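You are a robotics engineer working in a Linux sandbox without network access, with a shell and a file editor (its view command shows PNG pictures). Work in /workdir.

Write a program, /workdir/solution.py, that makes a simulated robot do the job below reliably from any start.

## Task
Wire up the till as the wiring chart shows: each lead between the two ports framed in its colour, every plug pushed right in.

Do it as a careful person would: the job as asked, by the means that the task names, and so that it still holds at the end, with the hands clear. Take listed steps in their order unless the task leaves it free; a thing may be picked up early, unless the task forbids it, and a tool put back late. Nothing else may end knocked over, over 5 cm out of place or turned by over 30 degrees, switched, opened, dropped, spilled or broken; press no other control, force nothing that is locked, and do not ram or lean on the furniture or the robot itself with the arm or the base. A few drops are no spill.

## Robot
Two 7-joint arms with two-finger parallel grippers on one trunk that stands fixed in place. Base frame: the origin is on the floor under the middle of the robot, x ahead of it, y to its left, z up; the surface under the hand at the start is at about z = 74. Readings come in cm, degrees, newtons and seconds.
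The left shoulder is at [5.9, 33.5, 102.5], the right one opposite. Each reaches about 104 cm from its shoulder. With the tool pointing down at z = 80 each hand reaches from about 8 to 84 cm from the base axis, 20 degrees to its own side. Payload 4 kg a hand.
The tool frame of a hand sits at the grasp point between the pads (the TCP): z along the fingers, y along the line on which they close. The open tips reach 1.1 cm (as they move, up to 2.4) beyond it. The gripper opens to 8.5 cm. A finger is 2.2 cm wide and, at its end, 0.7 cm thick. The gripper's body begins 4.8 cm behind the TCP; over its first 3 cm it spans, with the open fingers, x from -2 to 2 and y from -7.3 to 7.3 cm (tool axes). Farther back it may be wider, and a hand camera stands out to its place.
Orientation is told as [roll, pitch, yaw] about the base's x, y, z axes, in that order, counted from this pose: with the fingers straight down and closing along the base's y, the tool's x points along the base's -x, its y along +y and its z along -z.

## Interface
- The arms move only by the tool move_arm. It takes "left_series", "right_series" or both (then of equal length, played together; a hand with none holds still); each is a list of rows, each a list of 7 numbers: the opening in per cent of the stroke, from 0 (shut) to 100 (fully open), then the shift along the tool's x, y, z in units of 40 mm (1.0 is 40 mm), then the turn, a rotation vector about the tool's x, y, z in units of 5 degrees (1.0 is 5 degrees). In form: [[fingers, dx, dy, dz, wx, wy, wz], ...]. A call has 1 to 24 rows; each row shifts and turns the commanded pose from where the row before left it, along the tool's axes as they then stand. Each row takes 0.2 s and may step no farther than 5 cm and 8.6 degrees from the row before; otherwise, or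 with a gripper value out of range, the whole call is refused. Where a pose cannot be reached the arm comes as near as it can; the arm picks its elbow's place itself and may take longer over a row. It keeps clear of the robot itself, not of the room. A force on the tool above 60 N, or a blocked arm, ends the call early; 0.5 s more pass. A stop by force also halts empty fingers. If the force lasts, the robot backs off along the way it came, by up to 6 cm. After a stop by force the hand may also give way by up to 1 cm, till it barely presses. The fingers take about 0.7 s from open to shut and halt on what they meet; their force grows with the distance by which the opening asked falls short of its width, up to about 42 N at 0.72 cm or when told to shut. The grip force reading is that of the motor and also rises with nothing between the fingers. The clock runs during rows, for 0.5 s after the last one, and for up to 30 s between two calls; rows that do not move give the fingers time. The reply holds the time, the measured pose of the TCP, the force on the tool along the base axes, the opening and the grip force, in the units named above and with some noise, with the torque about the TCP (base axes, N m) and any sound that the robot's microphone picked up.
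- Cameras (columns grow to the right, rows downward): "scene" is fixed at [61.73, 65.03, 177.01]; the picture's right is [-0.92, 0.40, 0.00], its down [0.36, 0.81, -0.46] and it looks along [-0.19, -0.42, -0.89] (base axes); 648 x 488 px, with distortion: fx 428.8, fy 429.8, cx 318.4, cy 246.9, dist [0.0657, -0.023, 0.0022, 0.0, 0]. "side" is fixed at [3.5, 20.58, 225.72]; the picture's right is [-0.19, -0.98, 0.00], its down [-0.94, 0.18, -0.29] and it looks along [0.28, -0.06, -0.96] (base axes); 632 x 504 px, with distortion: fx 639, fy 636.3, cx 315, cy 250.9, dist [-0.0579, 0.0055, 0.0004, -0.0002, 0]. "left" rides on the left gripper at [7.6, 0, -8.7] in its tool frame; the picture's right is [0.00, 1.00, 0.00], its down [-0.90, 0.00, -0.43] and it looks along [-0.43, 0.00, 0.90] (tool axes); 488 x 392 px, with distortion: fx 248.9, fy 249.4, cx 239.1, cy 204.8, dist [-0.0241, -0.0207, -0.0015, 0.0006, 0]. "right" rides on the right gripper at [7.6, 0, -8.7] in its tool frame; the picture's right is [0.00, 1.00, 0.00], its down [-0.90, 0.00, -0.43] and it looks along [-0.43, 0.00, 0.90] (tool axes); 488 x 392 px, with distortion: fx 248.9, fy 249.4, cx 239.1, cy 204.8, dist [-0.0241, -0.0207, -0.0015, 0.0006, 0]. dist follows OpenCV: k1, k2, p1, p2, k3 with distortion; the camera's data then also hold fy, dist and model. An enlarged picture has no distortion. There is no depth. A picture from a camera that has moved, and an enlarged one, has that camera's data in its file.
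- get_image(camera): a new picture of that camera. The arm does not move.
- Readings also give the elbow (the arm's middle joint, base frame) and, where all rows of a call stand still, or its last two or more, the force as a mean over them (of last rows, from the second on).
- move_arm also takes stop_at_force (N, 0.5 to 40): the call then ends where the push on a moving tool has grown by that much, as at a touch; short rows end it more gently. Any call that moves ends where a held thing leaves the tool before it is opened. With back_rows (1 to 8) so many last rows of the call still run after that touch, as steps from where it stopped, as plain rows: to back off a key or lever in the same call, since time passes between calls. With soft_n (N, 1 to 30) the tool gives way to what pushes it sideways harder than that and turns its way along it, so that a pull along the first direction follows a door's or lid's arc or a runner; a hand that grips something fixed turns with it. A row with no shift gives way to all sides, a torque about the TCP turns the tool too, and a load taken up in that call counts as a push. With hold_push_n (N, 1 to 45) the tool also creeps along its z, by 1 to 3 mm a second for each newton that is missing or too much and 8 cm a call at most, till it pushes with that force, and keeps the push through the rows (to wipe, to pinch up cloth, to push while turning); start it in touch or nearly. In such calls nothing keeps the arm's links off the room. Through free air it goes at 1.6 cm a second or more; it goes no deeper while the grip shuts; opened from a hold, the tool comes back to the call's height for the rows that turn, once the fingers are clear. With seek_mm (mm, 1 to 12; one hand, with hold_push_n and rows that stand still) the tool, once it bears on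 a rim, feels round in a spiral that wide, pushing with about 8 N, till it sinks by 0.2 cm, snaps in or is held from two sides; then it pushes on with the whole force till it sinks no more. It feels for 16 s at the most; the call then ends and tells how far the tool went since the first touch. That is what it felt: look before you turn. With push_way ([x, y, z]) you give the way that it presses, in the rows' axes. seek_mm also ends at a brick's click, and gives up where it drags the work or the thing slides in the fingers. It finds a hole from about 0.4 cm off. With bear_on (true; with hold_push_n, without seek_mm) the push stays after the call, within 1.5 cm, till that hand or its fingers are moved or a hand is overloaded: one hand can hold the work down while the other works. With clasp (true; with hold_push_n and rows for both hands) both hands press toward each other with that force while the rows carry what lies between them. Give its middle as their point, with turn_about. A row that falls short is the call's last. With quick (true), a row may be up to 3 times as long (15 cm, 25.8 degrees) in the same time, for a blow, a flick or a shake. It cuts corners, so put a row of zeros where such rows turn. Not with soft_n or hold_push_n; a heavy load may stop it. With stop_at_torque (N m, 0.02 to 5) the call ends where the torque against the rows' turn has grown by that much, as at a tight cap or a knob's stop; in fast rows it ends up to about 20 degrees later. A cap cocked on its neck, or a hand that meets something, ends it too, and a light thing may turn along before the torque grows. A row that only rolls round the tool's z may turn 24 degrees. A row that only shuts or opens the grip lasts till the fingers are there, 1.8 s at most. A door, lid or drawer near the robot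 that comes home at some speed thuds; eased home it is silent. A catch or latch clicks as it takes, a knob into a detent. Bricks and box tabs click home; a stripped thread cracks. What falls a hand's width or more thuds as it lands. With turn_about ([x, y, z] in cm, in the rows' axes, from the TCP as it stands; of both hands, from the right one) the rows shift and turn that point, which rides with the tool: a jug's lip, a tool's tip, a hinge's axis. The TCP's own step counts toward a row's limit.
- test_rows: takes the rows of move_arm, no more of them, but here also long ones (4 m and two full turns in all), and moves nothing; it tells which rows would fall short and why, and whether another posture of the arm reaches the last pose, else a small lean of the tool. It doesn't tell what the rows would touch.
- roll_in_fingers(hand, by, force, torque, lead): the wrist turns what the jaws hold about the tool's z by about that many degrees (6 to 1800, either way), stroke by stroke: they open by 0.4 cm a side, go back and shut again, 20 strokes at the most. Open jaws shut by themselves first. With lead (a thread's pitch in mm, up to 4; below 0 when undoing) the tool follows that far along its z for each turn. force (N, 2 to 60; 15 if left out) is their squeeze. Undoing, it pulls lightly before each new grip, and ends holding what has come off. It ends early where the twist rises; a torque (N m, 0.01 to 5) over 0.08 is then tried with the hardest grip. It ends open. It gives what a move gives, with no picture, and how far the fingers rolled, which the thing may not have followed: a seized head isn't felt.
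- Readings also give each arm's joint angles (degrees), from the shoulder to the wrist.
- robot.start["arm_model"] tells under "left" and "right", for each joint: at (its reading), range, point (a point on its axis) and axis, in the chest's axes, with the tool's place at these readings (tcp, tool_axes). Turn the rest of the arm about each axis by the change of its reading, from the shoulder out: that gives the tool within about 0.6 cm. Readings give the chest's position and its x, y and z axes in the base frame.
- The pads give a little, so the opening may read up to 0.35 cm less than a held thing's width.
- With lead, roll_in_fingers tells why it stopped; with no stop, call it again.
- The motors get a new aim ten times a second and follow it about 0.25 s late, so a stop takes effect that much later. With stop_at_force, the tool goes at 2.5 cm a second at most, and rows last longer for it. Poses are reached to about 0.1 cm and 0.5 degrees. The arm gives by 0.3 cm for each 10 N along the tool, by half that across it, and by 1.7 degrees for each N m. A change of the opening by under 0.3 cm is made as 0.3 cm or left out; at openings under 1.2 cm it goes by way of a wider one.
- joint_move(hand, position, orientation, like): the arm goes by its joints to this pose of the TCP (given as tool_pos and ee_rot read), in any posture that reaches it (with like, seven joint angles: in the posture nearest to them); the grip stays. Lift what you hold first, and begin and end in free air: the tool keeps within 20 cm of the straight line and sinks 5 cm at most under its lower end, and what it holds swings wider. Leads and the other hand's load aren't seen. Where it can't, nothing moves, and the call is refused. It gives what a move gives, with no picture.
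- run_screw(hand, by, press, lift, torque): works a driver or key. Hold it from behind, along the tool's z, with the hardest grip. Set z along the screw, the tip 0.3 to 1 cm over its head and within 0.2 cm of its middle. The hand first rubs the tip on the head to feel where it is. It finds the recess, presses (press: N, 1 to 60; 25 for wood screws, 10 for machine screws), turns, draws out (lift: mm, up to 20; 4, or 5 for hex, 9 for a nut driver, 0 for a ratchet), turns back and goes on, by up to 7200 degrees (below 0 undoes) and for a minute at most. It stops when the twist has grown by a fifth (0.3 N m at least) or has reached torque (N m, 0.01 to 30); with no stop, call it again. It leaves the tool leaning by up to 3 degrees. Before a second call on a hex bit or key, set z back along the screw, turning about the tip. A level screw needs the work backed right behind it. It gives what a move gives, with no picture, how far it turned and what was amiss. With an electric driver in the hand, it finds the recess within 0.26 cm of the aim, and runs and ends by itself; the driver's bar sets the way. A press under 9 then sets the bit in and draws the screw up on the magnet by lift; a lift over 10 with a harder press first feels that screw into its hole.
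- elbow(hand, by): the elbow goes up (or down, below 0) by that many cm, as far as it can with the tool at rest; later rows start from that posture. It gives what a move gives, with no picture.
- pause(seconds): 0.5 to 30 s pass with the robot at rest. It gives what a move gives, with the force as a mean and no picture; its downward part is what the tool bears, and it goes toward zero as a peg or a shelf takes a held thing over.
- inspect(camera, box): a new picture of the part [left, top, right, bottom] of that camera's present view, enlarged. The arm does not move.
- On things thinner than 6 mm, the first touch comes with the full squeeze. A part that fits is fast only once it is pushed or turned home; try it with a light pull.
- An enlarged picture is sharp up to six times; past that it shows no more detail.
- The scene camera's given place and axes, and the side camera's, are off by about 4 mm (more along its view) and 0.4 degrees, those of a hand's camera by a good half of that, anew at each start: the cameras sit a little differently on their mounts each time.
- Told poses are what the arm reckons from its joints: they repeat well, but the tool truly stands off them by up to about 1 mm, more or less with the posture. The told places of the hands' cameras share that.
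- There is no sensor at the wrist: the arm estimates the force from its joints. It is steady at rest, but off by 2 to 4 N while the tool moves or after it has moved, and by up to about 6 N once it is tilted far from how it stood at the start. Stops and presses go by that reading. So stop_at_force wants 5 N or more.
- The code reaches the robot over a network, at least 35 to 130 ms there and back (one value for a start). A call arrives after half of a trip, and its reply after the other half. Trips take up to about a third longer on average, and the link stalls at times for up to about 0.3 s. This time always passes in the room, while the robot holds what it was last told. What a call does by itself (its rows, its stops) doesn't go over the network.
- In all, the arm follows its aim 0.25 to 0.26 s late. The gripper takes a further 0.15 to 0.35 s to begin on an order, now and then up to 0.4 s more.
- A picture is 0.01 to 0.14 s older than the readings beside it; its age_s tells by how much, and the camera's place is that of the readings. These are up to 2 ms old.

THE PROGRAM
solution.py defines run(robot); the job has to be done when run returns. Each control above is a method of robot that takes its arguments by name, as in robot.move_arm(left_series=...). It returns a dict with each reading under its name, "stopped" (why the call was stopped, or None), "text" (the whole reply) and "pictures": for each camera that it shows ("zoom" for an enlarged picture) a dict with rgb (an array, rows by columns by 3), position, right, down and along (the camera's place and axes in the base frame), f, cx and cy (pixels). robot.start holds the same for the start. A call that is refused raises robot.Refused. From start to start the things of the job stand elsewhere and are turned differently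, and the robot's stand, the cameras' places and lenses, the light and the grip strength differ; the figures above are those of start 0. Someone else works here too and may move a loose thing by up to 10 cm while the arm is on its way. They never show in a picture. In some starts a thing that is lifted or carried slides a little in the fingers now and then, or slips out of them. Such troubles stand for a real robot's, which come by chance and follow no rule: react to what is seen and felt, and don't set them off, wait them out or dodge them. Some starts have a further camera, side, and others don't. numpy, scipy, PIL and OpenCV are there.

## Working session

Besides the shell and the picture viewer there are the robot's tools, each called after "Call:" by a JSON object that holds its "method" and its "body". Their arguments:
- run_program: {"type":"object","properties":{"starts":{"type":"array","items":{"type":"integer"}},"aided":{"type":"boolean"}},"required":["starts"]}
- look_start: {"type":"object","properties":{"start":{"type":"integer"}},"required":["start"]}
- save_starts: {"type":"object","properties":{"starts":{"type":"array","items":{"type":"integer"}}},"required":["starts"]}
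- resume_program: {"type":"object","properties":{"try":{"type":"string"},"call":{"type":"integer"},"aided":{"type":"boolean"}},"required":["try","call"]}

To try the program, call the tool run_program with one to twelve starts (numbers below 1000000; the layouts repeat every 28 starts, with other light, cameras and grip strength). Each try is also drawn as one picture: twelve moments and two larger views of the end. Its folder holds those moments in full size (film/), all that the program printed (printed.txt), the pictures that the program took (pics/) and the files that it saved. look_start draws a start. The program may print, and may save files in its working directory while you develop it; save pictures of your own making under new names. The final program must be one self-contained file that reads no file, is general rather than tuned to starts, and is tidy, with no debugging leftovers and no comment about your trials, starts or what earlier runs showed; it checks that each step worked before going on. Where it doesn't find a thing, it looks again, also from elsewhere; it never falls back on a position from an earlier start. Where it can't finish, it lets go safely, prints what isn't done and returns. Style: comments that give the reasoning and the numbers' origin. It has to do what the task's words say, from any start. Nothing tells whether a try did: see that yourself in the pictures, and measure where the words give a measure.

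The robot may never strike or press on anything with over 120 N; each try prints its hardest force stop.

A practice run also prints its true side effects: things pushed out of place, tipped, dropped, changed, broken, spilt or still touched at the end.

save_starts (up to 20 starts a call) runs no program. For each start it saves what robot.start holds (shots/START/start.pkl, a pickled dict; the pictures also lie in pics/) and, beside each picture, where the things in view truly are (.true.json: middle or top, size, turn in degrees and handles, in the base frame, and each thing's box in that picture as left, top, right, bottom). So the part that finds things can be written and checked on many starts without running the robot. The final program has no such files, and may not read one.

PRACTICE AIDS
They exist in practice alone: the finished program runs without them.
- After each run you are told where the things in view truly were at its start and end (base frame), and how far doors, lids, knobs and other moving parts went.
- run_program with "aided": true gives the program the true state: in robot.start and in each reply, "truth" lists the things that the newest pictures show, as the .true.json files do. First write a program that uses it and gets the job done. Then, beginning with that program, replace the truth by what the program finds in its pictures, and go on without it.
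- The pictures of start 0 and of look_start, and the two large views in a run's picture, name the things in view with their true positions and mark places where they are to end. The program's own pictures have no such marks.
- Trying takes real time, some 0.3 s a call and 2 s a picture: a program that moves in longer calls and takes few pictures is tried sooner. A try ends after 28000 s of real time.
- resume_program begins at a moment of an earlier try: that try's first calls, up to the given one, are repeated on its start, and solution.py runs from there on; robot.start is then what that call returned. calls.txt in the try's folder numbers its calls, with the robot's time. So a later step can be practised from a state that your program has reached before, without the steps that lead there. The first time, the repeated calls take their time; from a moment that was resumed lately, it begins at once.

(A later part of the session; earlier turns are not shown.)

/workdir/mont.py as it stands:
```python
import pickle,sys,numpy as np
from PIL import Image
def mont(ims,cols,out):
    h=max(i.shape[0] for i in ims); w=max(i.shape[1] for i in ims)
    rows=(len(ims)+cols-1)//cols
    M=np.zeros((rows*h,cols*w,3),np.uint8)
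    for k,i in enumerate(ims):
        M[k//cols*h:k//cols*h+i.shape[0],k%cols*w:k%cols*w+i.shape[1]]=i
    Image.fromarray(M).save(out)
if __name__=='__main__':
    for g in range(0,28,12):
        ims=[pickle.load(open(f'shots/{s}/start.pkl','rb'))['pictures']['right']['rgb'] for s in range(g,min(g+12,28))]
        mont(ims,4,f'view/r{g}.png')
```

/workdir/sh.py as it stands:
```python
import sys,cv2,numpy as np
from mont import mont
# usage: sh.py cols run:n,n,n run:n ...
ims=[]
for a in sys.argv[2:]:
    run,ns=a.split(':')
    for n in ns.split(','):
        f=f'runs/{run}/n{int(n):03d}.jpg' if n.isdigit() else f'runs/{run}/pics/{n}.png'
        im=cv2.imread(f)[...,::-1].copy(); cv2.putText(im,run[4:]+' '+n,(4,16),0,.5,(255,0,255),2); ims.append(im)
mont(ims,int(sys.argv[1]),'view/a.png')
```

```bash
cd /workdir; for s in 5 10; do echo "#### $s"; grep -E "==|TROUBLE|push|stopped|pop|survey" runs/012_start$s/log.txt | cut -c1-230; done
```

```text
#### 5
[40] survey w(51,-24,-24|1.1|0.00) g(48,-15,0|1.0|0.19) w(56,-15,-18|1.1|0.00) r(56,-6,36|1.1|0.00) g(47,-5,0|1.1|0.02) r(50,2,36|1.2|0.00) y(57,15,18|1.1|0.00) y(55,25,12|1.1|0.00) b(53,37,30|1.1|0.00) b(47,46,30|1.1|0.00) 
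[41] == white right -12.00 [ 51.39 -24.07  74.68   0.     0.   -24.  ] [ 59.61 -34.24  78.15   0.     0.   -26.8 ] 
[66] push 0.00 -0.82/4 -0.73/7 -0.44/7 -0.16/8 0.42/4 0.66/5 1.07/5 1.41/4 1.45/8 1.46/12 1.55/16 2.02/16 heard: snap [-14.9   4.9   5.7] 1.28 
[76] survey g(48,-15,6|1.0|0.22) w(56,-15,-18|1.1|0.00) r(56,-6,36|1.1|0.00) g(47,-5,0|1.0|0.01) r(50,2,36|1.2|0.00) y(57,15,18|1.1|0.00) y(55,25,12|1.1|0.00) b(53,37,30|1.1|0.00) b(47,46,30|1.1|0.00) 
[77] == red right -12.00 [55.87 -6.28 74.63  0.    0.   36.  ] [ 61.37 -25.38  78.14   0.     0.     0.02] 
[104] push 0.00 -1.16/2 -1.07/6 -0.94/9 -0.87/13 -0.50/13 -0.50/17 -0.43/23 -0.39/26 -0.25/29 0.14/28 heard: snap [-27.6  -0.3   7.4] 1.21 
[114] survey g(51,-26,-36|0.9|0.42) w(61,-22,24|1.1|0.00) g(47,-5,6|1.0|0.15) r(50,2,42|1.2|0.00) y(57,15,18|1.1|0.00) y(55,25,12|1.1|0.00) b(53,37,30|1.1|0.00) b(47,46,30|1.1|0.00) 
[115] == yellow left -12.00 [57.3  15.17 74.58  0.    0.   18.  ] [61.38 15.87 78.05  0.    0.    0.5 ] 
[137] push 0.00 -0.74/2 -0.63/7 -0.55/12 -0.33/14 -0.27/17 -0.25/21 0.15/20 heard: snap [-20.2   1.9   6.4] 1.80 
[147] survey g(51,-26,-30|0.9|0.33) w(61,-22,24|1.1|0.00) g(47,-5,6|1.0|0.15) r(50,2,42|1.2|0.00) y(55,25,12|1.1|0.00) b(53,37,30|1.1|0.00) b(47,46,30|1.1|0.00) 
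[148] == blue left -12.00 [52.51 37.23 74.62  0.    0.   30.  ] [61.31 10.45 78.18  0.    0.    0.35] 
[169] push 0.00 -1.04/1 -0.93/5 -0.67/6 -0.54/9 -0.46/13 -0.38/17 -0.34/22 -0.34/28 0.06/25 heard: snap [-25.4   3.3   8.2] 1.68 
[179] survey g(51,-26,-30|0.9|0.33) w(61,-22,24|1.1|0.00) g(47,-5,6|1.1|0.15) r(50,2,42|1.2|0.00) y(55,25,12|1.1|0.00) b(47,45,78|1.1|0.00) 
[182] == red left -12.00 [50.07  2.1  74.63  0.    0.   42.  ] [61.49 -0.73 78.01  0.    0.    0.02] 
[206] push 0.00 -1.15/-0 -1.06/5 -0.96/9 -0.58/6 -0.53/10 -0.48/15 -0.34/18 -0.33/22 0.11/20 heard: snap [-19.9   4.5   6.7] 1.21 
[218] survey g(51,-26,-48|1.1|0.38) w(61,-22,24|1.1|0.00) g(57,-6,0|1.1|0.00) y(55,25,12|1.1|0.00) b(47,45,78|1.1|0.00) 
[221] == green right -12.00 [56.63 -6.47 74.58  0.    0.    0.  ] [61.38  4.96 78.14  0.    0.    0.48] 
[246] push 0.00 -0.70/5 -0.59/9 -0.53/12 -0.49/15 -0.45/19 -0.36/24 -0.35/29 0.01/27 heard: snap [-26.8  -5.5   6. ] 1.80 
[256] survey g(50,-26,-54|1.1|0.39) w(61,-22,24|1.1|0.00) y(55,25,12|1.1|0.00) b(47,45,78|1.1|0.00) 
[257] == white right -12.00 [ 61.14 -21.72  74.68   0.     0.    24.  ] [61.48 -6.2  78.02  0.    0.    0.06] 
[265] TROUBLE the right arm fell short 
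[271] survey g(50,-26,-54|1.1|0.37) w(61,-22,24|1.1|0.00) y(55,25,12|1.1|0.00) b(47,45,78|1.1|0.00) 
[272] == yellow left -12.00 [54.79 24.76 74.47  0.    0.   12.  ] [58.65 40.09 78.01  0.    0.    1.18] 
[303] push 0.00 -0.76/0 -0.50/3 -0.26/3 0.24/1 0.52/1 0.77/1 1.21/-1 1.53/0 1.78/1 2.02/2 2.12/4 2.19/9 2.31/11 2.45/13 2.80/13 heard: snap [-13.2   1.    3.5] 1.80 
[313] survey g(50,-26,-54|1.1|0.37) w(61,-22,24|1.1|0.00) b(47,44,72|1.1|0.00) 
[314] == blue left -12.00 [46.82 44.4  74.62  0.    0.   72.  ] [61.38 28.3  77.97  0.    0.    0.17] 
[318] TROUBLE the blue plug is not where it was 
[324] survey g(50,-26,-54|1.1|0.37) w(61,-22,24|1.1|0.00) b(47,44,72|1.1|0.00) 
[325] == white right -12.00 [ 60.99 -21.87  74.68   0.     0.    24.  ] [61.48 -6.2  78.02  0.    0.    0.06] 
[336] TROUBLE the right arm fell short 
[342] survey g(50,-27,-66|1.1|0.36) w(60,-23,30|1.1|0.00) b(47,44,72|1.1|0.00) 
[343] == blue left -12.00 [46.82 44.4  74.62  0.    0.   72.  ] [61.38 28.3  77.97  0.    0.    0.17] 
[347] TROUBLE the blue plug is not where it was 
[353] survey g(50,-27,-66|1.1|0.35) w(60,-23,30|1.1|0.00) b(47,44,72|1.1|0.00) 
[354] == green right -12.00 [ 49.53 -26.99  74.58   0.     0.   -66.  ] [ 61.43 -15.66  78.07   0.     0.     0.2 ] 
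[375] push 0.00 -0.79/5 -0.59/8 -0.54/11 -0.40/15 -0.31/18 0.06/16 heard: snap [-15.7  -1.9   5.7] 1.80 
[385] survey w(51,-22,24|1.0|0.01) b(47,44,72|1.1|0.00) 
[386] == blue left -12.00 [46.82 44.4  74.62  0.    0.   72.  ] [61.38 28.3  77.97  0.    0.    0.17] 
[390] TROUBLE the blue plug is not where it was 
[396] survey w(51,-22,24|1.0|0.01) b(47,44,72|1.1|0.00) 
[397] == white right -12.00 [ 51.24 -21.57  74.68   0.     0.    24.  ] [61.48 -6.2  78.02  0.    0.    0.06] 
[427] push 0.00 -0.69/0 -0.44/0 -0.10/2 0.05/4 0.05/8 0.06/14 0.10/20 0.10/24 0.12/29 0.14/34 0.14/39 0.14/41 0.15/43 0.13/46  [-45.5  -4.2  16.2] 1.28 
[449] push 0.10 -0.67/1 -0.40/0 -0.12/2 0.10/4 0.31/5 0.32/11 0.43/14 0.46/19 0.47/25 0.47/29 0.47/35 0.50/39 0.52/44 0.53/45 0.55/46  [-46.2  -5.8  13. ] 1.33 
[473] push -0.10 -0.75/-1 -0.40/-0 -0.11/1 0.16/1 0.20/7 0.20/12 0.66/9 0.72/15 0.80/19 0.80/24 0.80/30 0.81/35 0.82/38 0.92/41 1.08/41 1.08/44 1.08/47  [-46.7  -4.6  16.7] 1.33 
[478] TROUBLE the white port is not where it was 
[484] survey w(56,-5,-168|1.0|0.00) b(47,44,72|1.1|0.00) 
[485] == white right -12.00 [  55.71   -4.71   74.68    0.      0.   -168.  ] [62.32 -5.98 78.03  0.    0.   -0.18] 
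[489] TROUBLE the white plug is not where it was 
[495] survey w(62,-5,6|1.1|0.00) b(47,44,72|1.1|0.00) 
[496] == blue left -12.00 [46.82 44.25 74.62  0.    0.   72.  ] [61.38 28.3  77.97  0.    0.    0.17] 
[500] TROUBLE the blue plug is not where it was 
#### 10
[43] survey w(57,-48,0|1.2|0.00) w(56,-38,0|1.2|0.06) g(60,-33,24|1.1|0.00) g(56,-24,24|1.1|0.00) r(58,-6,-12|1.2|0.00) y(61,0,18|1.2|0.00) r(60,4,-6|1.2|0.00) y(57,10,24|1.2|0.00) b(50,16,-6|1.1|0.00) b(51,26,-6|1.1|0.05) 
[46] == red right -12.00 [60.21  4.   74.47  0.    0.   -6.  ] [ 66.07 -15.23  78.09   0.     0.     3.08] 
[68] push 0.00 -1.13/-0 -1.02/3 -0.91/7 -0.57/8 -0.50/11 -0.39/16 -0.09/16 heard: snap [-15.5  -2.1   5.4] 1.20 
[78] survey w(57,-48,0|1.2|0.00) w(56,-38,0|1.2|0.06) g(60,-33,24|1.1|0.00) g(56,-24,24|1.1|0.00) r(57,-5,66|1.2|0.00) y(61,0,24|1.2|0.00) y(57,10,18|1.1|0.00) b(50,16,-6|1.1|0.00) b(51,26,-6|1.1|0.01) 
[79] == yellow left -12.00 [61.43  0.17 74.64  0.    0.   24.  ] [65.21  1.64 78.05  0.    0.    2.97] 
[104] push 0.00 -0.73/5 -0.68/9 -0.63/13 -0.41/14 -0.15/14 0.22/15 0.75/12 0.75/17 0.76/20 1.16/19 heard: snap [-19.    5.6   6.8] 1.81 
[114] survey w(57,-48,0|1.2|0.00) w(56,-38,0|1.2|0.06) g(60,-33,24|1.1|0.00) g(56,-24,24|1.1|0.00) r(58,-5,66|1.2|0.00) y(57,10,18|1.2|0.00) b(50,16,-6|1.1|0.00) b(51,26,-6|1.2|0.01) 
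[115] == white right -12.00 [ 56.77 -48.03  74.74   0.     0.     0.  ] [ 65.47 -49.53  78.18   0.     0.    -7.99] 
[139] push 0.00 -0.75/3 -0.52/6 -0.38/7 -0.08/6 0.38/4 0.40/9 0.52/13 0.86/12 heard: snap [-12.3  -0.8   4.9] 1.28 
[149] survey w(57,-38,-6|1.2|0.06) g(60,-33,24|1.1|0.00) g(56,-24,24|1.1|0.00) r(58,-5,66|1.2|0.00) y(57,10,18|1.2|0.00) b(50,16,-6|1.1|0.00) b(51,26,-6|1.1|0.04) 
[150] == green right -12.00 [ 59.93 -32.98  74.64   0.     0.    24.  ] [ 65.61 -30.23  78.21   0.     0.     2.13] 
[175] push 0.00 -0.74/2 -0.63/4 -0.25/3 0.11/3 0.19/8 0.38/10 0.48/14 0.59/17 0.93/17 heard: snap [-16.8  -1.9   6. ] 1.81 
[185] survey w(57,-38,12|1.2|0.00) g(56,-24,18|1.0|0.00) r(58,-5,66|1.2|0.00) y(57,10,18|1.2|0.00) b(50,16,-6|1.1|0.00) b(51,26,-6|1.2|0.05) 
[186] == white right -12.00 [ 56.58 -37.65  74.74   0.     0.    12.  ] [ 66.31 -20.71  78.12   0.     0.     3.1 ] 
[208] push 0.00 -0.74/2 -0.66/6 -0.47/8 -0.29/11 -0.01/10 heard: snap [-9.7 -0.5  3.2] 1.28 
[218] survey g(55,-24,18|0.8|0.20) r(58,-5,66|1.2|0.00) y(57,10,18|1.2|0.00) b(50,16,-6|1.2|0.00) b(51,26,-6|1.2|0.04) 
[221] == red right -12.00 [57.62 -5.47 74.47  0.    0.   66.  ] [ 66.43 -40.22  78.18   0.     0.     0.04] 
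[249] push 0.00 -1.16/2 -1.05/5 -0.89/8 -0.55/9 -0.47/14 -0.37/19 -0.33/25 0.10/21 heard: snap [-21.    0.8   5.3] 1.20 
[273] survey g(56,-24,36|1.1|0.21) y(57,10,18|1.2|0.00) b(50,16,-6|1.2|0.00) b(51,26,-6|1.2|0.06) 
[274] == blue left -12.00 [50.01 16.15 74.57  0.    0.   -6.  ] [65.52 -4.32 78.07  0.    0.    2.96] 
[295] push 0.00 -1.01/1 -0.86/4 -0.56/4 -0.50/7 -0.40/11 -0.31/15 0.12/13 heard: snap [-13.    3.    2.8] 1.68 
[311] survey g(56,-24,30|0.7|0.00) y(57,10,18|1.2|0.00) b(51,27,66|1.2|0.00) 
[312] == green right -12.00 [ 55.95 -24.28  74.64   0.     0.    30.  ] [65.85 -9.72 78.    0.    0.    2.79] 
[327] TROUBLE the green port is not where it was 
[333] survey g(63,-9,30|1.1|0.00) y(57,10,12|1.1|0.00) b(50,27,72|1.1|0.00) 
[334] == blue left -12.00 [50.41 27.29 74.57  0.    0.   72.  ] [64.66 14.37 77.99  0.    0.   -1.62] 
[364] push 0.00 -1.06/0 -0.90/5 -0.81/8 -0.53/8 -0.21/7 0.31/2 0.63/1 0.94/2 1.07/5 1.23/8 1.30/12 1.38/17 1.72/15 heard: snap [-15.1  -2.8   3.7] 1.68 
[374] survey g(63,-9,30|1.1|0.00) y(57,10,12|1.2|0.00) 
[375] == yellow left -12.00 [57.18 10.2  74.42  0.    0.   12.  ] [65.08 27.48 78.15  0.    0.    0.27] 
[401] push 0.00 -0.81/3 -0.52/2 -0.04/0 0.23/1 0.47/3 0.54/7 0.65/12 0.75/16 1.07/14 heard: snap [-14.2  -0.7   4.9] 1.81 
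[411] survey g(63,-9,30|1.1|0.00) 
[414] == green right -12.00 [63.15 -9.28 74.42  0.    0.   30.  ] [65.85 -9.72 78.    0.    0.    2.79] 
[422] TROUBLE the right arm fell short 
[428] survey g(63,-9,30|1.1|0.00) 
[431] == green right -12.00 [63.15 -9.28 74.42  0.    0.   30.  ] [65.85 -9.72 78.    0.    0.    2.79] 
[435] TROUBLE the green plug is not where it was 
[441] survey g(63,-9,30|1.1|0.00) 
[444] == green right -12.00 [63.15 -9.28 74.42  0.    0.   30.  ] [65.85 -9.72 78.    0.    0.    2.79] 
[448] TROUBLE the green plug is not where it was 
[454] survey g(63,-9,30|1.1|0.00) 
[457] == green right -12.00 [63.15 -9.28 74.42  0.    0.   30.  ] [65.85 -9.72 78.    0.    0.    2.79] 
[461] TROUBLE the green plug is not where it was 
[467] survey g(63,-9,30|1.1|0.00) 
```

```bash
cd /workdir; for s in 17 22; do echo "#### $s"; grep -E "==|TROUBLE|push|stopped|pop|survey" runs/012_start$s/log.txt | cut -c1-230; done
```

```text
#### 17
[40] survey w(48,-34,18|1.1|0.00) w(44,-24,18|1.1|0.00) g(53,-23,36|1.1|0.00) g(48,-14,36|1.0|0.00) r(52,-4,-30|1.2|0.00) y(47,2,24|1.1|0.17) r(58,4,-30|1.2|0.00) y(43,12,24|1.2|0.00) b(43,17,-12|1.1|0.00) b(45,26,-12|1.1|0.00) 
[41] == white right -12.00 [ 47.51 -33.74  74.62   0.     0.    18.  ] [ 60.02 -39.8   78.07   0.     0.     0.65] 
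[67] push 0.00 -0.81/3 -0.70/7 -0.35/7 0.12/4 0.46/5 0.78/4 0.80/8 0.86/12 1.04/15 1.08/19 1.46/17 heard: snap [-17.1   1.6   2.8] 1.27 
[77] survey w(44,-24,24|1.1|0.00) g(53,-23,36|1.1|0.00) g(48,-14,36|1.0|0.00) r(52,-4,-30|1.2|0.00) y(47,2,24|1.1|0.15) r(58,4,-30|1.2|0.00) y(43,12,24|1.2|0.00) b(43,17,-12|1.1|0.00) b(45,26,-12|1.1|0.00) 
[80] == red right -12.00 [ 52.32  -4.43  74.61   0.     0.   -30.  ] [ 61.33 -30.2   78.12   0.     0.    -0.05] 
[106] push 0.00 -1.11/3 -0.99/6 -0.90/7 -0.80/13 -0.51/12 -0.43/16 -0.36/22 -0.29/25 0.11/24 heard: snap [-23.9  -0.6   7.6] 1.21 
[116] survey w(44,-24,24|1.1|0.00) g(53,-23,30|1.0|0.03) g(48,-14,36|0.9|0.14) y(44,-9,-150|1.0|0.98) y(49,-8,-36|1.0|0.73) r(57,4,48|1.2|0.00) b(43,17,-12|1.1|0.00) b(45,26,-12|1.1|0.01) 
[117] == blue left -12.00 [ 44.55  26.49  74.71   0.     0.   -12.  ] [60.84 24.09 78.02  0.    0.   -0.42] 
[140] push 0.00 -1.09/3 -0.96/5 -0.87/9 -0.43/9 -0.17/10 0.10/10 0.18/15 0.27/17 0.28/23 0.66/22 heard: snap [-21.6  -0.5   5.6] 1.67 
[150] survey w(44,-24,24|1.1|0.00) g(53,-23,30|1.0|0.03) g(48,-14,36|0.9|0.14) y(44,-9,-150|1.0|0.99) y(45,-5,132|0.8|0.75) r(57,4,48|1.2|0.00) b(43,13,-54|1.1|0.00) 
[151] == green right -12.00 [ 53.37 -22.93  74.52   0.     0.    30.  ] [ 61.32 -20.51  78.14   0.     0.    -0.02] 
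[174] push 0.00 -0.76/4 -0.58/6 -0.50/12 -0.40/13 -0.29/19 0.15/16 heard: snap [-16.3  -0.8   6.3] 1.80 
[184] survey w(43,-23,54|1.1|0.00) g(48,-14,30|1.0|0.21) y(44,-9,-168|1.0|0.74) y(49,-8,-36|1.0|0.31) r(56,3,72|1.1|0.00) b(43,13,-54|1.1|0.00) 
[185] == blue left -12.00 [ 43.02  12.92  74.71   0.     0.   -54.  ] [61.4   5.64 78.07  0.    0.    0.1 ] 
[207] push 0.00 -1.07/2 -0.86/5 -0.64/6 -0.53/10 -0.41/12 -0.24/14 0.07/16 heard: snap [-15.6   3.    2.3] 1.67 
[217] survey w(43,-23,54|1.2|0.00) g(48,-14,30|1.0|0.21) y(48,-9,-12|1.0|0.45) y(49,-8,-36|1.0|0.36) r(56,3,72|1.1|0.00) 
[220] == red right -12.00 [56.08  3.44 74.61  0.    0.   72.  ] [61.34 -5.62 78.1   0.    0.    0.04] 
[242] push 0.00 -1.16/1 -0.93/3 -0.63/4 -0.48/6 -0.35/10 -0.04/10 heard: snap [-10.   -2.2   1.4] 1.21 
[252] survey w(43,-23,54|1.2|0.00) g(48,-14,30|1.0|0.00) y(47,-9,-12|1.0|0.43) y(49,-8,-36|1.0|0.38) 
[255] == green right -12.00 [ 47.97 -14.38  74.52   0.     0.    30.  ] [61.34 -0.15 78.1   0.    0.   -0.18] 
[278] push 0.00 -0.76/3 -0.64/7 -0.58/12 -0.45/14 -0.31/18 0.08/16 heard: snap [-16.5  -5.8   3.1] 1.80 
[288] survey w(45,-17,66|0.9|0.42) y(44,-9,-168|1.1|0.82) y(45,-5,132|0.9|0.29) 
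[291] == yellow left -12.00 [ 45.21  -4.84  74.56   0.     0.   132.  ] [59.3  35.74 78.14  0.    0.    3.53] 
[306]    ~ move_arm stopped in row 3 (left hand): the held thing left the tool; the commanded pose is now the measured one [] 
[306] TROUBLE the left arm stopped: stopped in row 3 (left hand): the held thing left the tool; the commanded pose is now the measured one 
[314] survey w(45,-17,66|0.9|0.40) y(44,-9,-168|1.1|0.61) y(49,-7,-30|1.0|0.25) 
[315] == white right -12.00 [ 45.13 -17.17  74.62   0.     0.    66.  ] [ 61.36 -11.07  78.09   0.     0.     0.05] 
[341] push 0.00 -0.71/1 -0.57/5 -0.50/8 -0.20/10 -0.14/13 -0.01/18 0.35/16 heard: snap [-16.2  -3.1  -2. ] 1.33 
[351] survey y(44,-9,-138|1.0|0.99) y(49,-7,-30|1.1|0.25) 
[354] == yellow left -12.00 [ 48.72  -7.28  74.56   0.     0.   -30.  ] [59.3  35.74 78.14  0.    0.    3.53] 
[393]    ~ move_arm stopped in row 2 (left hand): the arm was blocked; the commanded pose is now the measured one [] 
[396] TROUBLE the left arm stopped: stopped in row 2 (left hand): the arm was blocked; the commanded pose is now the measured one 
[416] survey y(48,-8,-90|1.2|0.45) y(57,39,-174|0.8|0.02) 
[424] == yellow right -12.00 [ 47.78  -7.78  74.56   0.     0.   -90.  ] [61.47 11.06 77.98  0.    0.    0.11] 
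[438] TROUBLE the right arm fell short 
[440]    ~ move_arm stopped in row 4 (right hand): the held thing left the tool; the commanded pose is now the measured one [] 
[440] the right arm stopped: stopped in row 4 (right hand): the held thing left the tool; the commanded pose is now the measured one 
[445] survey y(59,7,0|1.1|0.18) y(57,38,-162|0.9|0.00) 
[448] == yellow left -12.00 [58.53  7.32 74.56  0.    0.    0.  ] [61.47 11.06 77.98  0.    0.    0.11] 
[457]    ~ move_arm stopped in row 5 (left hand): the force on the tool passed its limit at 60 N (the readings are from after the stop); the commanded pose is now the measured one [] 
[457] TROUBLE the left arm stopped: stopped in row 5 (left hand): the force on the tool passed its limit at 60 N (the readings are from after the stop); the commanded pose is now the measured one 
[463] survey y(59,7,0|1.1|0.16) y(57,38,-162|0.8|0.00) 
[471] TROUBLE no hand reaches both the yellow plug and its port 
[477] survey y(59,7,0|1.1|0.26) y(57,38,-162|0.8|0.00) 
[478] == yellow left -12.00 [58.53  7.32 74.56  0.    0.    0.  ] [61.47 11.06 77.98  0.    0.    0.11] 
[489]    ~ move_arm stopped in row 21 (left hand): the force on the tool passed its limit at 60 N (the readings are from after the stop); the commanded pose is now the measured one ['heard: pop'] 
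[492] TROUBLE the left arm stopped: stopped in row 21 (left hand): the force on the tool passed its limit at 60 N (the readings are from after the stop); the commanded pose is now the measured one 
[498] survey y(56,10,6|1.2|0.12) y(57,38,-162|0.8|0.00) 
[506] TROUBLE no hand reaches both the yellow plug and its port 
[512] survey y(56,10,6|1.2|0.13) y(57,38,-162|0.9|0.01) 
[513] == yellow left -12.00 [55.97 10.49 74.56  0.    0.    6.  ] [61.47 11.06 77.98  0.    0.    0.11] 
[527] TROUBLE the fingers did not close on the yellow plug alone 
#### 22
[41] survey w(58,-48,0|1.1|0.00) w(58,-38,0|1.2|0.00) g(50,-19,-18|1.2|0.37) r(63,-15,12|1.1|0.00) g(54,-10,-18|1.2|0.00) r(62,-5,6|1.1|0.00) y(58,2,0|1.2|0.00) b(55,8,0|1.1|0.00) y(58,12,0|1.1|0.00) b(55,19,0|1.1|0.00) 
[42] == yellow left -12.00 [58.02 11.94 74.44  0.    0.    0.  ] [65.   25.92 78.13  0.    0.    3.99] 
[69] push 0.00 -0.82/4 -0.55/6 -0.26/5 0.26/3 0.54/2 0.57/7 0.66/11 0.86/12 0.98/15 1.16/18 1.41/19 heard: snap [-19.1   3.5   6.6] 1.79 
[79] survey w(58,-48,0|1.1|0.00) w(58,-38,0|1.2|0.00) g(50,-18,-18|1.1|0.23) r(63,-15,12|1.1|0.00) g(54,-10,-18|1.2|0.00) r(62,-5,6|1.1|0.00) y(58,2,-18|1.2|0.00) b(55,9,-6|1.1|0.00) b(55,19,0|1.1|0.00) 
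[80] == white right -12.00 [ 58.32 -47.76  74.53   0.     0.     0.  ] [ 66.26 -49.85  78.01   0.     0.    -0.34] 
[102] push 0.00 -0.78/3 -0.63/6 -0.52/10 -0.39/12 -0.27/17 -0.11/19 0.20/19 heard: snap [-19.4   1.3   5.6] 1.29 
[112] survey w(58,-38,0|1.1|0.00) g(50,-18,-12|1.1|0.25) r(63,-15,6|1.1|0.00) g(54,-10,-18|1.2|0.00) r(62,-5,6|1.1|0.00) y(58,2,-18|1.2|0.00) b(56,8,-6|1.1|0.01) b(55,19,0|1.1|0.00) 
[113] == yellow left -12.00 [ 57.95   1.54  74.44   0.     0.   -18.  ] [66.38  1.52 77.9   0.    0.    0.17] 
[136] push 0.00 -0.81/5 -0.69/8 -0.61/11 -0.37/13 -0.17/15 -0.12/19 0.27/17 heard: snap [-17.1   5.6   5.7] 1.79 
[146] survey w(58,-38,0|1.1|0.00) g(50,-19,-18|1.2|0.28) r(63,-15,6|1.1|0.00) g(54,-10,-18|1.2|0.00) r(62,-5,6|1.1|0.00) b(56,9,0|1.1|0.00) b(55,19,0|1.1|0.00) 
[147] == white right -12.00 [ 57.87 -37.86  74.53   0.     0.     0.  ] [ 66.12 -20.89  77.99   0.     0.    -0.69] 
[170] push 0.00 -0.80/1 -0.64/5 -0.50/10 -0.43/13 -0.21/15 0.12/14 0.34/16 0.50/18 heard: snap [-18.5  -2.4   6. ] 1.29 
[180] survey g(50,-19,-18|1.1|0.27) r(63,-15,6|1.1|0.00) g(54,-10,-18|1.2|0.00) r(62,-5,6|1.1|0.00) b(56,9,0|1.1|0.00) b(55,19,0|1.1|0.00) 
[183] == red right -12.00 [ 63.12 -14.9   74.48   0.     0.     6.  ] [ 66.32 -40.26  78.03   0.     0.    -0.41] 
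[203] push 0.00 -1.10/3 -0.95/6 -0.61/5 -0.47/9 -0.40/14 -0.33/18 0.11/14 heard: snap [-13.8   4.4   2.9] 1.20 
[213] survey g(52,-22,-24|0.9|0.25) g(56,-17,-36|1.2|0.00) r(60,-4,48|1.1|0.00) b(56,9,0|1.1|0.00) b(55,19,0|1.1|0.00) 
[216] == green right -12.00 [ 55.62 -16.75  74.44   0.     0.   -36.  ] [66.28 -9.95 77.95  0.    0.   -0.96] 
[238] push 0.00 -0.69/4 -0.60/7 -0.46/11 -0.35/14 -0.08/14 0.07/17 heard: snap [-17.3  -2.4   4.8] 1.79 
[248] survey g(52,-23,-30|0.9|0.27) r(60,-4,60|1.1|0.00) b(56,9,0|1.1|0.00) b(55,19,0|1.1|0.00) 
[251] == red right -12.00 [59.77 -4.38 74.49  0.    0.   60.  ] [ 66.19 -15.43  77.99   0.     0.    -0.67] 
[255] TROUBLE the red plug is not where it was 
[261] survey g(52,-23,-30|0.9|0.26) r(60,-4,60|1.1|0.00) b(56,9,0|1.1|0.00) b(55,19,0|1.1|0.00) 
[262] == blue left -12.00 [55.32 18.54 74.59  0.    0.    0.  ] [64.12 13.32 77.93  0.    0.    2.99] 
[298] push 0.00 -0.97/1 -0.68/1 -0.35/0 -0.23/4 0.05/4 0.18/8 0.48/7 1.05/4 1.30/3 1.66/3 1.90/4 2.22/4 2.52/5 2.56/9 2.67/12 2.92/15 3.07/18 3.10/22 3.14/28 3.32/29 heard: snap [-29.6   4.7   8.9] 1.68 
[308] survey g(52,-23,-30|0.9|0.26) r(60,-4,60|1.1|0.00) b(56,8,12|1.1|0.01) 
[309] == blue left -12.00 [56.19  8.37 74.59  0.    0.   12.  ] [66.29 -4.55 78.02  0.    0.   -0.68] 
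[333] push 0.00 -1.13/1 -0.93/4 -0.64/5 -0.55/9 -0.46/13 -0.16/13 0.02/16 heard: snap [-15.6   1.6   4.3] 1.68 
[343] survey g(52,-23,-30|0.9|0.26) r(59,-5,60|1.0|0.00) 
[344] == green right -12.00 [ 51.81 -23.06  74.43   0.     0.   -30.  ] [ 65.68 -29.73  78.04   0.     0.    -2.31] 
[369] push 0.00 -0.77/5 -0.59/6 -0.20/6 0.00/8 0.10/10 0.27/13 0.34/18 0.44/21 0.44/26 0.83/26 heard: snap [-26.   -3.3  10.5] 1.79 
[379] survey r(59,-8,60|1.0|0.06) 
[382] == red right -12.00 [59.17 -8.43 74.49  0.    0.   60.  ] [ 66.19 -15.43  77.99   0.     0.    -0.67] 
[397] TROUBLE the fingers did not close on the red plug alone 
[403] survey r(61,-7,60|1.0|0.00) 
[406] == red right -12.00 [60.97 -6.93 74.49  0.    0.   60.  ] [ 66.19 -15.43  77.99   0.     0.    -0.67] 
[415]    ~ move_arm None ['heard: pop'] 
[415] TROUBLE the right arm fell short 
[421] survey r(61,-7,60|0.9|0.04) 
[424] == red right -12.00 [60.67 -7.23 74.49  0.    0.   60.  ] [ 66.19 -15.43  77.99   0.     0.    -0.67] 
[444] push 0.00 -1.10/1 -0.96/4 -0.65/5 -0.51/8 -0.38/11 -0.02/9 heard: snap [-9.5 -3.3  3.6] 1.15 
```

```bash
cd /workdir; grep -n "inspect" runs/012_start5/calls.txt | sed -n '1,3p'; ls runs/012_start5/pics | grep -E "^(31[5-9]|32[0-2]|26[0-5])" | tr '\n' ' '; ls runs/012_start22/pics | grep -E "^25[0-9]" | tr '\n' ' '; ls runs/012_start1/pics | grep -E "^29[0-9]" | tr '\n' ' '; python sh.py 3 012_start5:317_zoom 012_start1:298_zoom 012_start22:254_zoom 012_start10:434_zoom
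```

```text
6:6 7.4 s inspect
10:10 10.6 s inspect
14:14 12.8 s inspect
261_zoom.json 261_zoom.png 263_zoom.json 263_zoom.png 316_zoom.json 316_zoom.png 318_zoom.json 318_zoom.png 250_zoom.json 250_zoom.png 255_zoom.json 255_zoom.png 258_zoom.json 258_zoom.png 298_zoom.json 298_zoom.png [ WARN:0@0.024] global loadsave.cpp:275 findDecoder imread_('runs/012_start5/pics/317_zoom.png'): can't open/read file: check file path/integrity
Traceback (most recent call last):
  File "/workdir/sh.py", line 9, in <module>
    im=cv2.imread(f)[...,::-1].copy(); cv2.putText(im,run[4:]+' '+n,(4,16),0,.5,(255,0,255),2); ims.append(im)
       ~~~~~~~~~~~~~^^^^^^^^^^
TypeError: 'NoneType' object is not subscriptable
```

View /workdir/view/a.png

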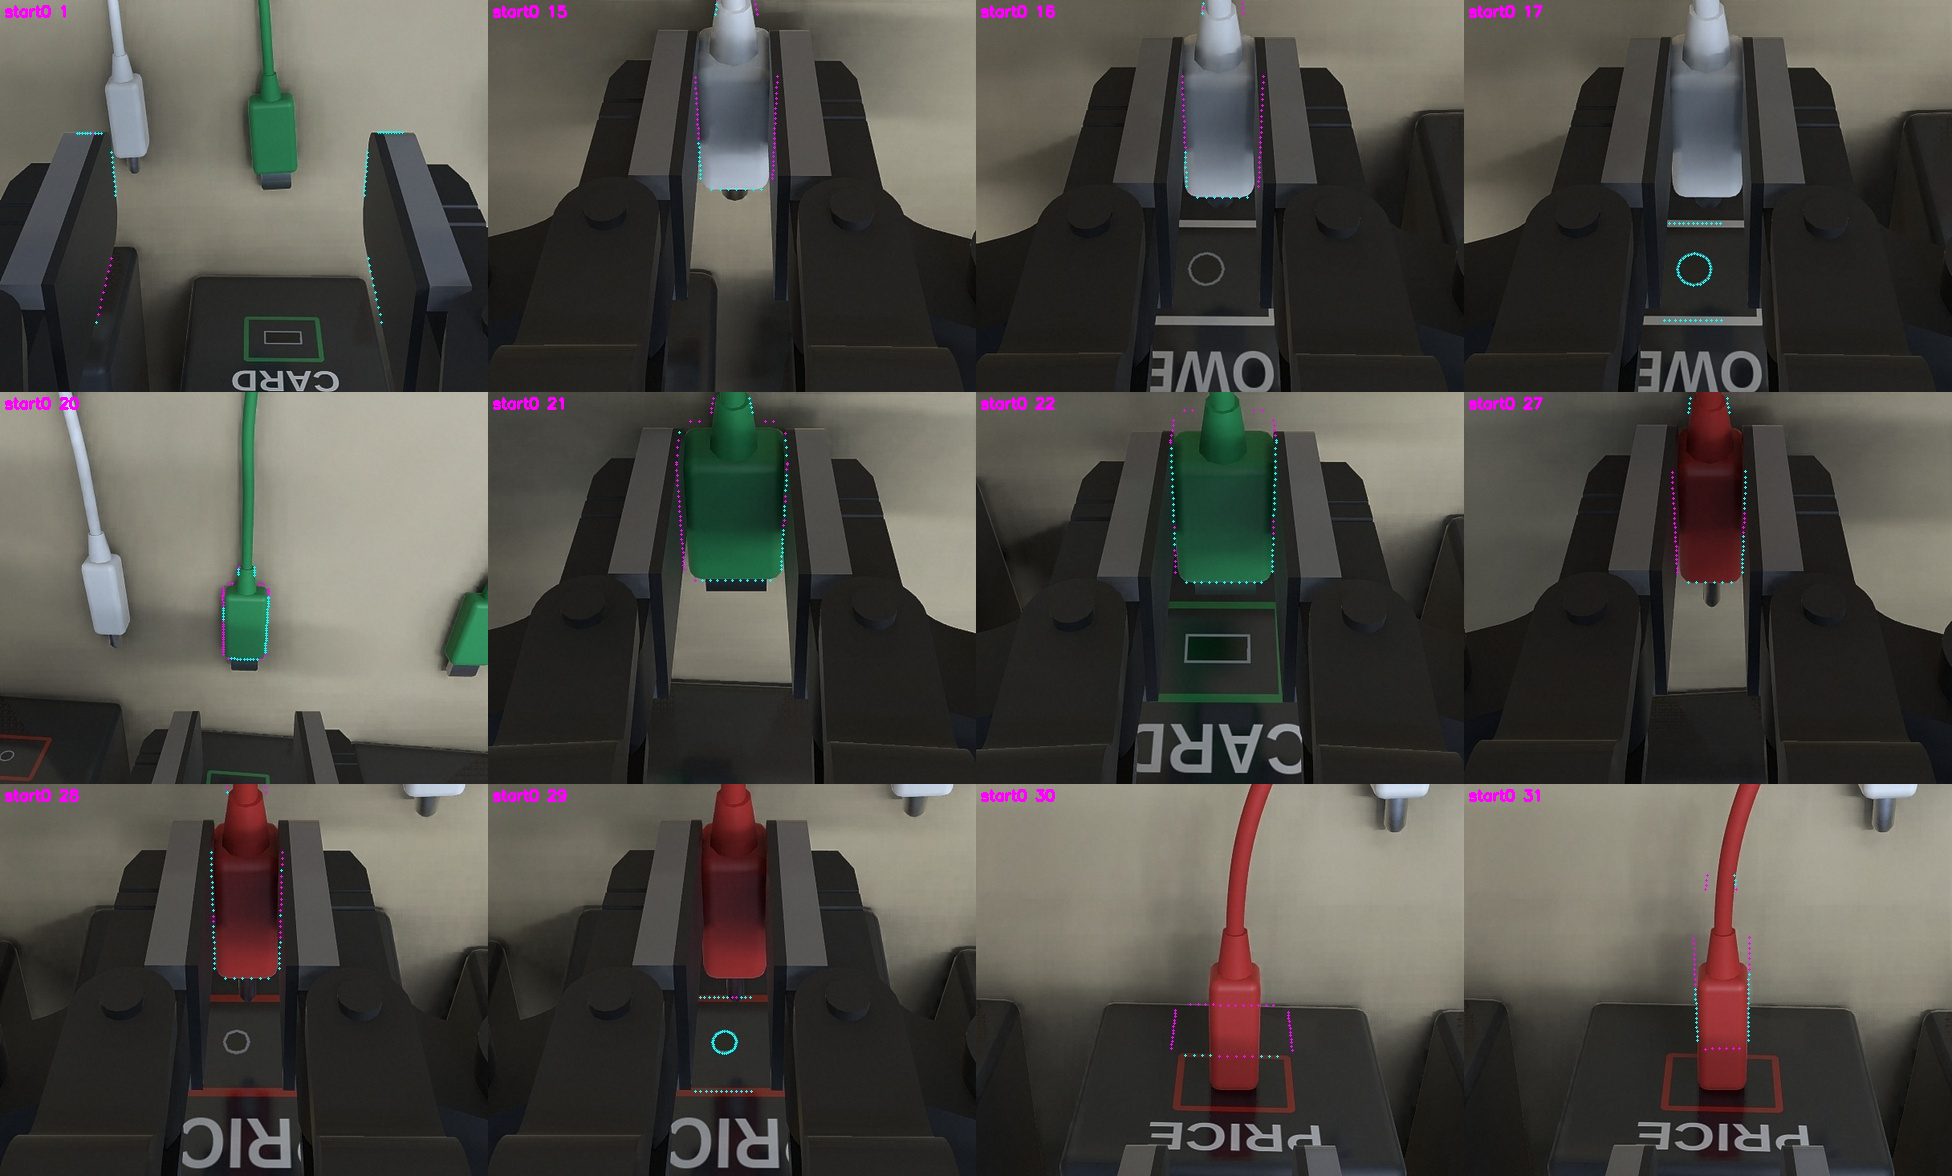

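```bash
cd /workdir; python sh.py 3 012_start5:316_zoom,318_zoom,261_zoom 012_start1:298_zoom 012_start22:255_zoom,258_zoom
```

```text
(no output)
```

View /workdir/view/a.png

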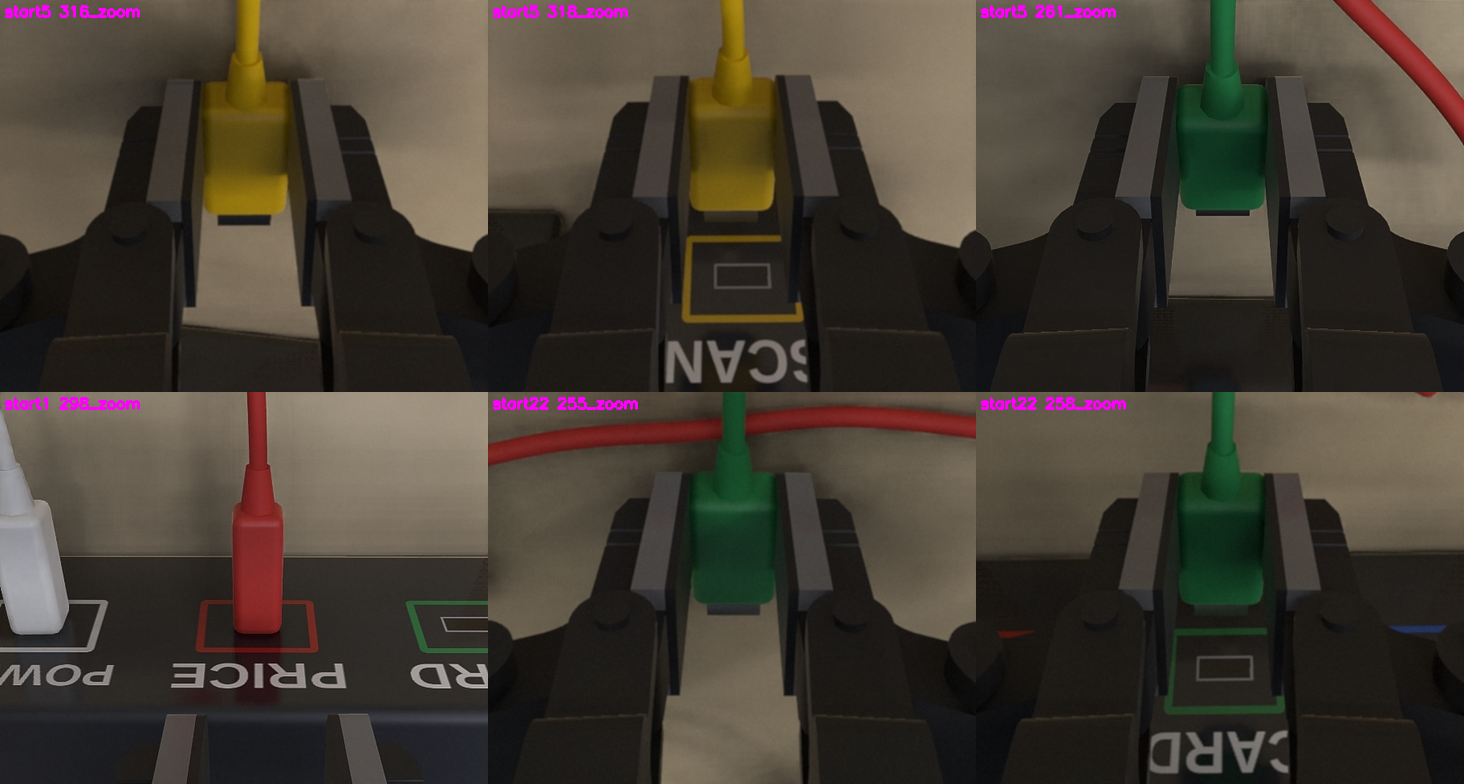

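```bash
cd /workdir; head -12 runs/012_start5/calls.txt; tail -3 runs/012_start5/calls.txt; grep -c "" runs/012_start5/calls.txt; grep -cE "inspect|get_image" runs/012_start5/calls.txt; ls runs/012_start5/pics/*.png | grep -v "/000_" | wc -l; tail -2 runs/012_start5/log.txt; cut -d' ' -f4 runs/012_start5/calls.txt | sort | uniq -c
```

```text
1 1.7 s joint_move
2 4.1 s joint_move
3 5.5 s move_arm
4 5.6 s test_rows
5 7.2 s move_arm
6 7.4 s inspect
7 8.8 s move_arm
8 8.9 s test_rows
9 10.5 s move_arm
10 10.6 s inspect
11 10.7 s test_rows
12 12.3 s move_arm
504 478.5 s test_rows
505 481.5 s move_arm
506 481.6 s get_image
506
96
96
[496] == blue left -12.00 [46.82 44.25 74.62  0.    0.   72.  ] [61.38 28.3  77.97  0.    0.    0.17] 
[500] TROUBLE the blue plug is not where it was 
     36 get_image
     60 inspect
      2 joint_move
    332 move_arm
     76 test_rows
```

```bash
cd /workdir; cat > sh.py <<'E'
import sys,cv2,glob,numpy as np
from mont import mont
# usage: sh.py cols run:n,c317,f3,045_zoom ...   n: overlay, cN: last picture at or before call N, fN: film frame
def pic_of_call(run,c):
    calls=[int(l.split()[0]) for l in open(f'runs/{run}/calls.txt') if 'inspect' in l or 'get_image' in l]
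    pics=sorted((p for p in glob.glob(f'runs/{run}/pics/*.png') if '/000_' not in p),key=lambda p:int(p.split('/')[-1].split('_')[0]))
    calls=calls[len(calls)-len(pics):]
    return pics[max(i for i,k in enumerate(calls) if k<=c)]
if __name__=='__main__':
    ims=[]
    for a in sys.argv[2:]:
        run,ns=a.split(':')
        for n in ns.split(','):
            if n.isdigit(): f=f'runs/{run}/n{int(n):03d}.jpg'
            elif n[0]=='c': f=pic_of_call(run,int(n[1:]))
            elif n[0]=='f': f=sorted(glob.glob(f'runs/{run}/film/*'))[int(n[1:])]
            else: f=f'runs/{run}/pics/{n}.png'
            im=cv2.imread(f)[...,::-1].copy(); cv2.putText(im,run[4:]+' '+n,(4,16),0,.5,(255,0,255),2); ims.append(im)
    mont(ims,int(sys.argv[1]),'view/a.png')
E
python sh.py 3 012_start5:c318,c265,c313 012_start1:c299 012_start22:c255 012_start10:c435
```

```text
(no output)
```

View /workdir/view/a.png

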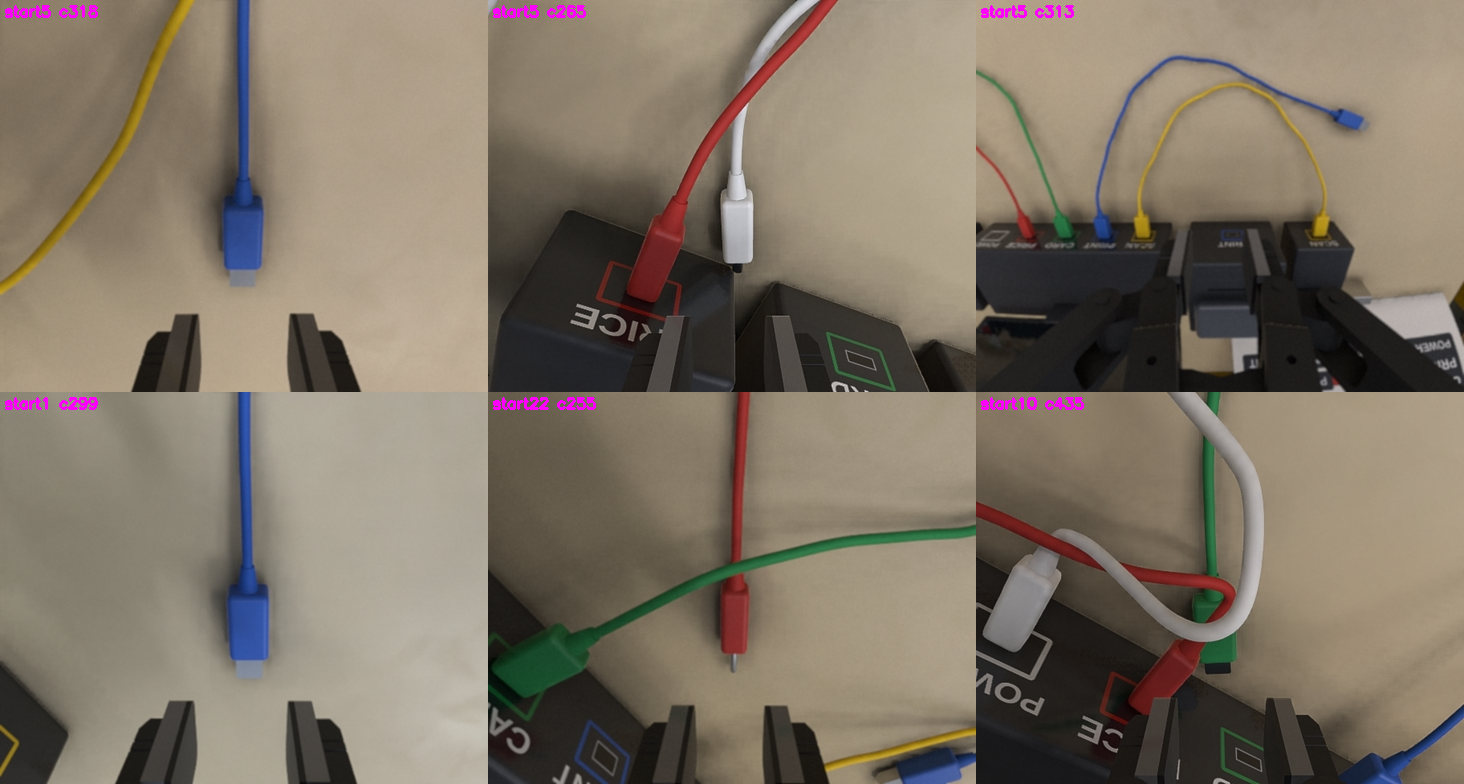

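```bash
cd /workdir; python sh.py 3 012_start17:c37,c40,c113,c116,c285,c348 012_start5:c401,c409,c431
```

```text
(no output)
```

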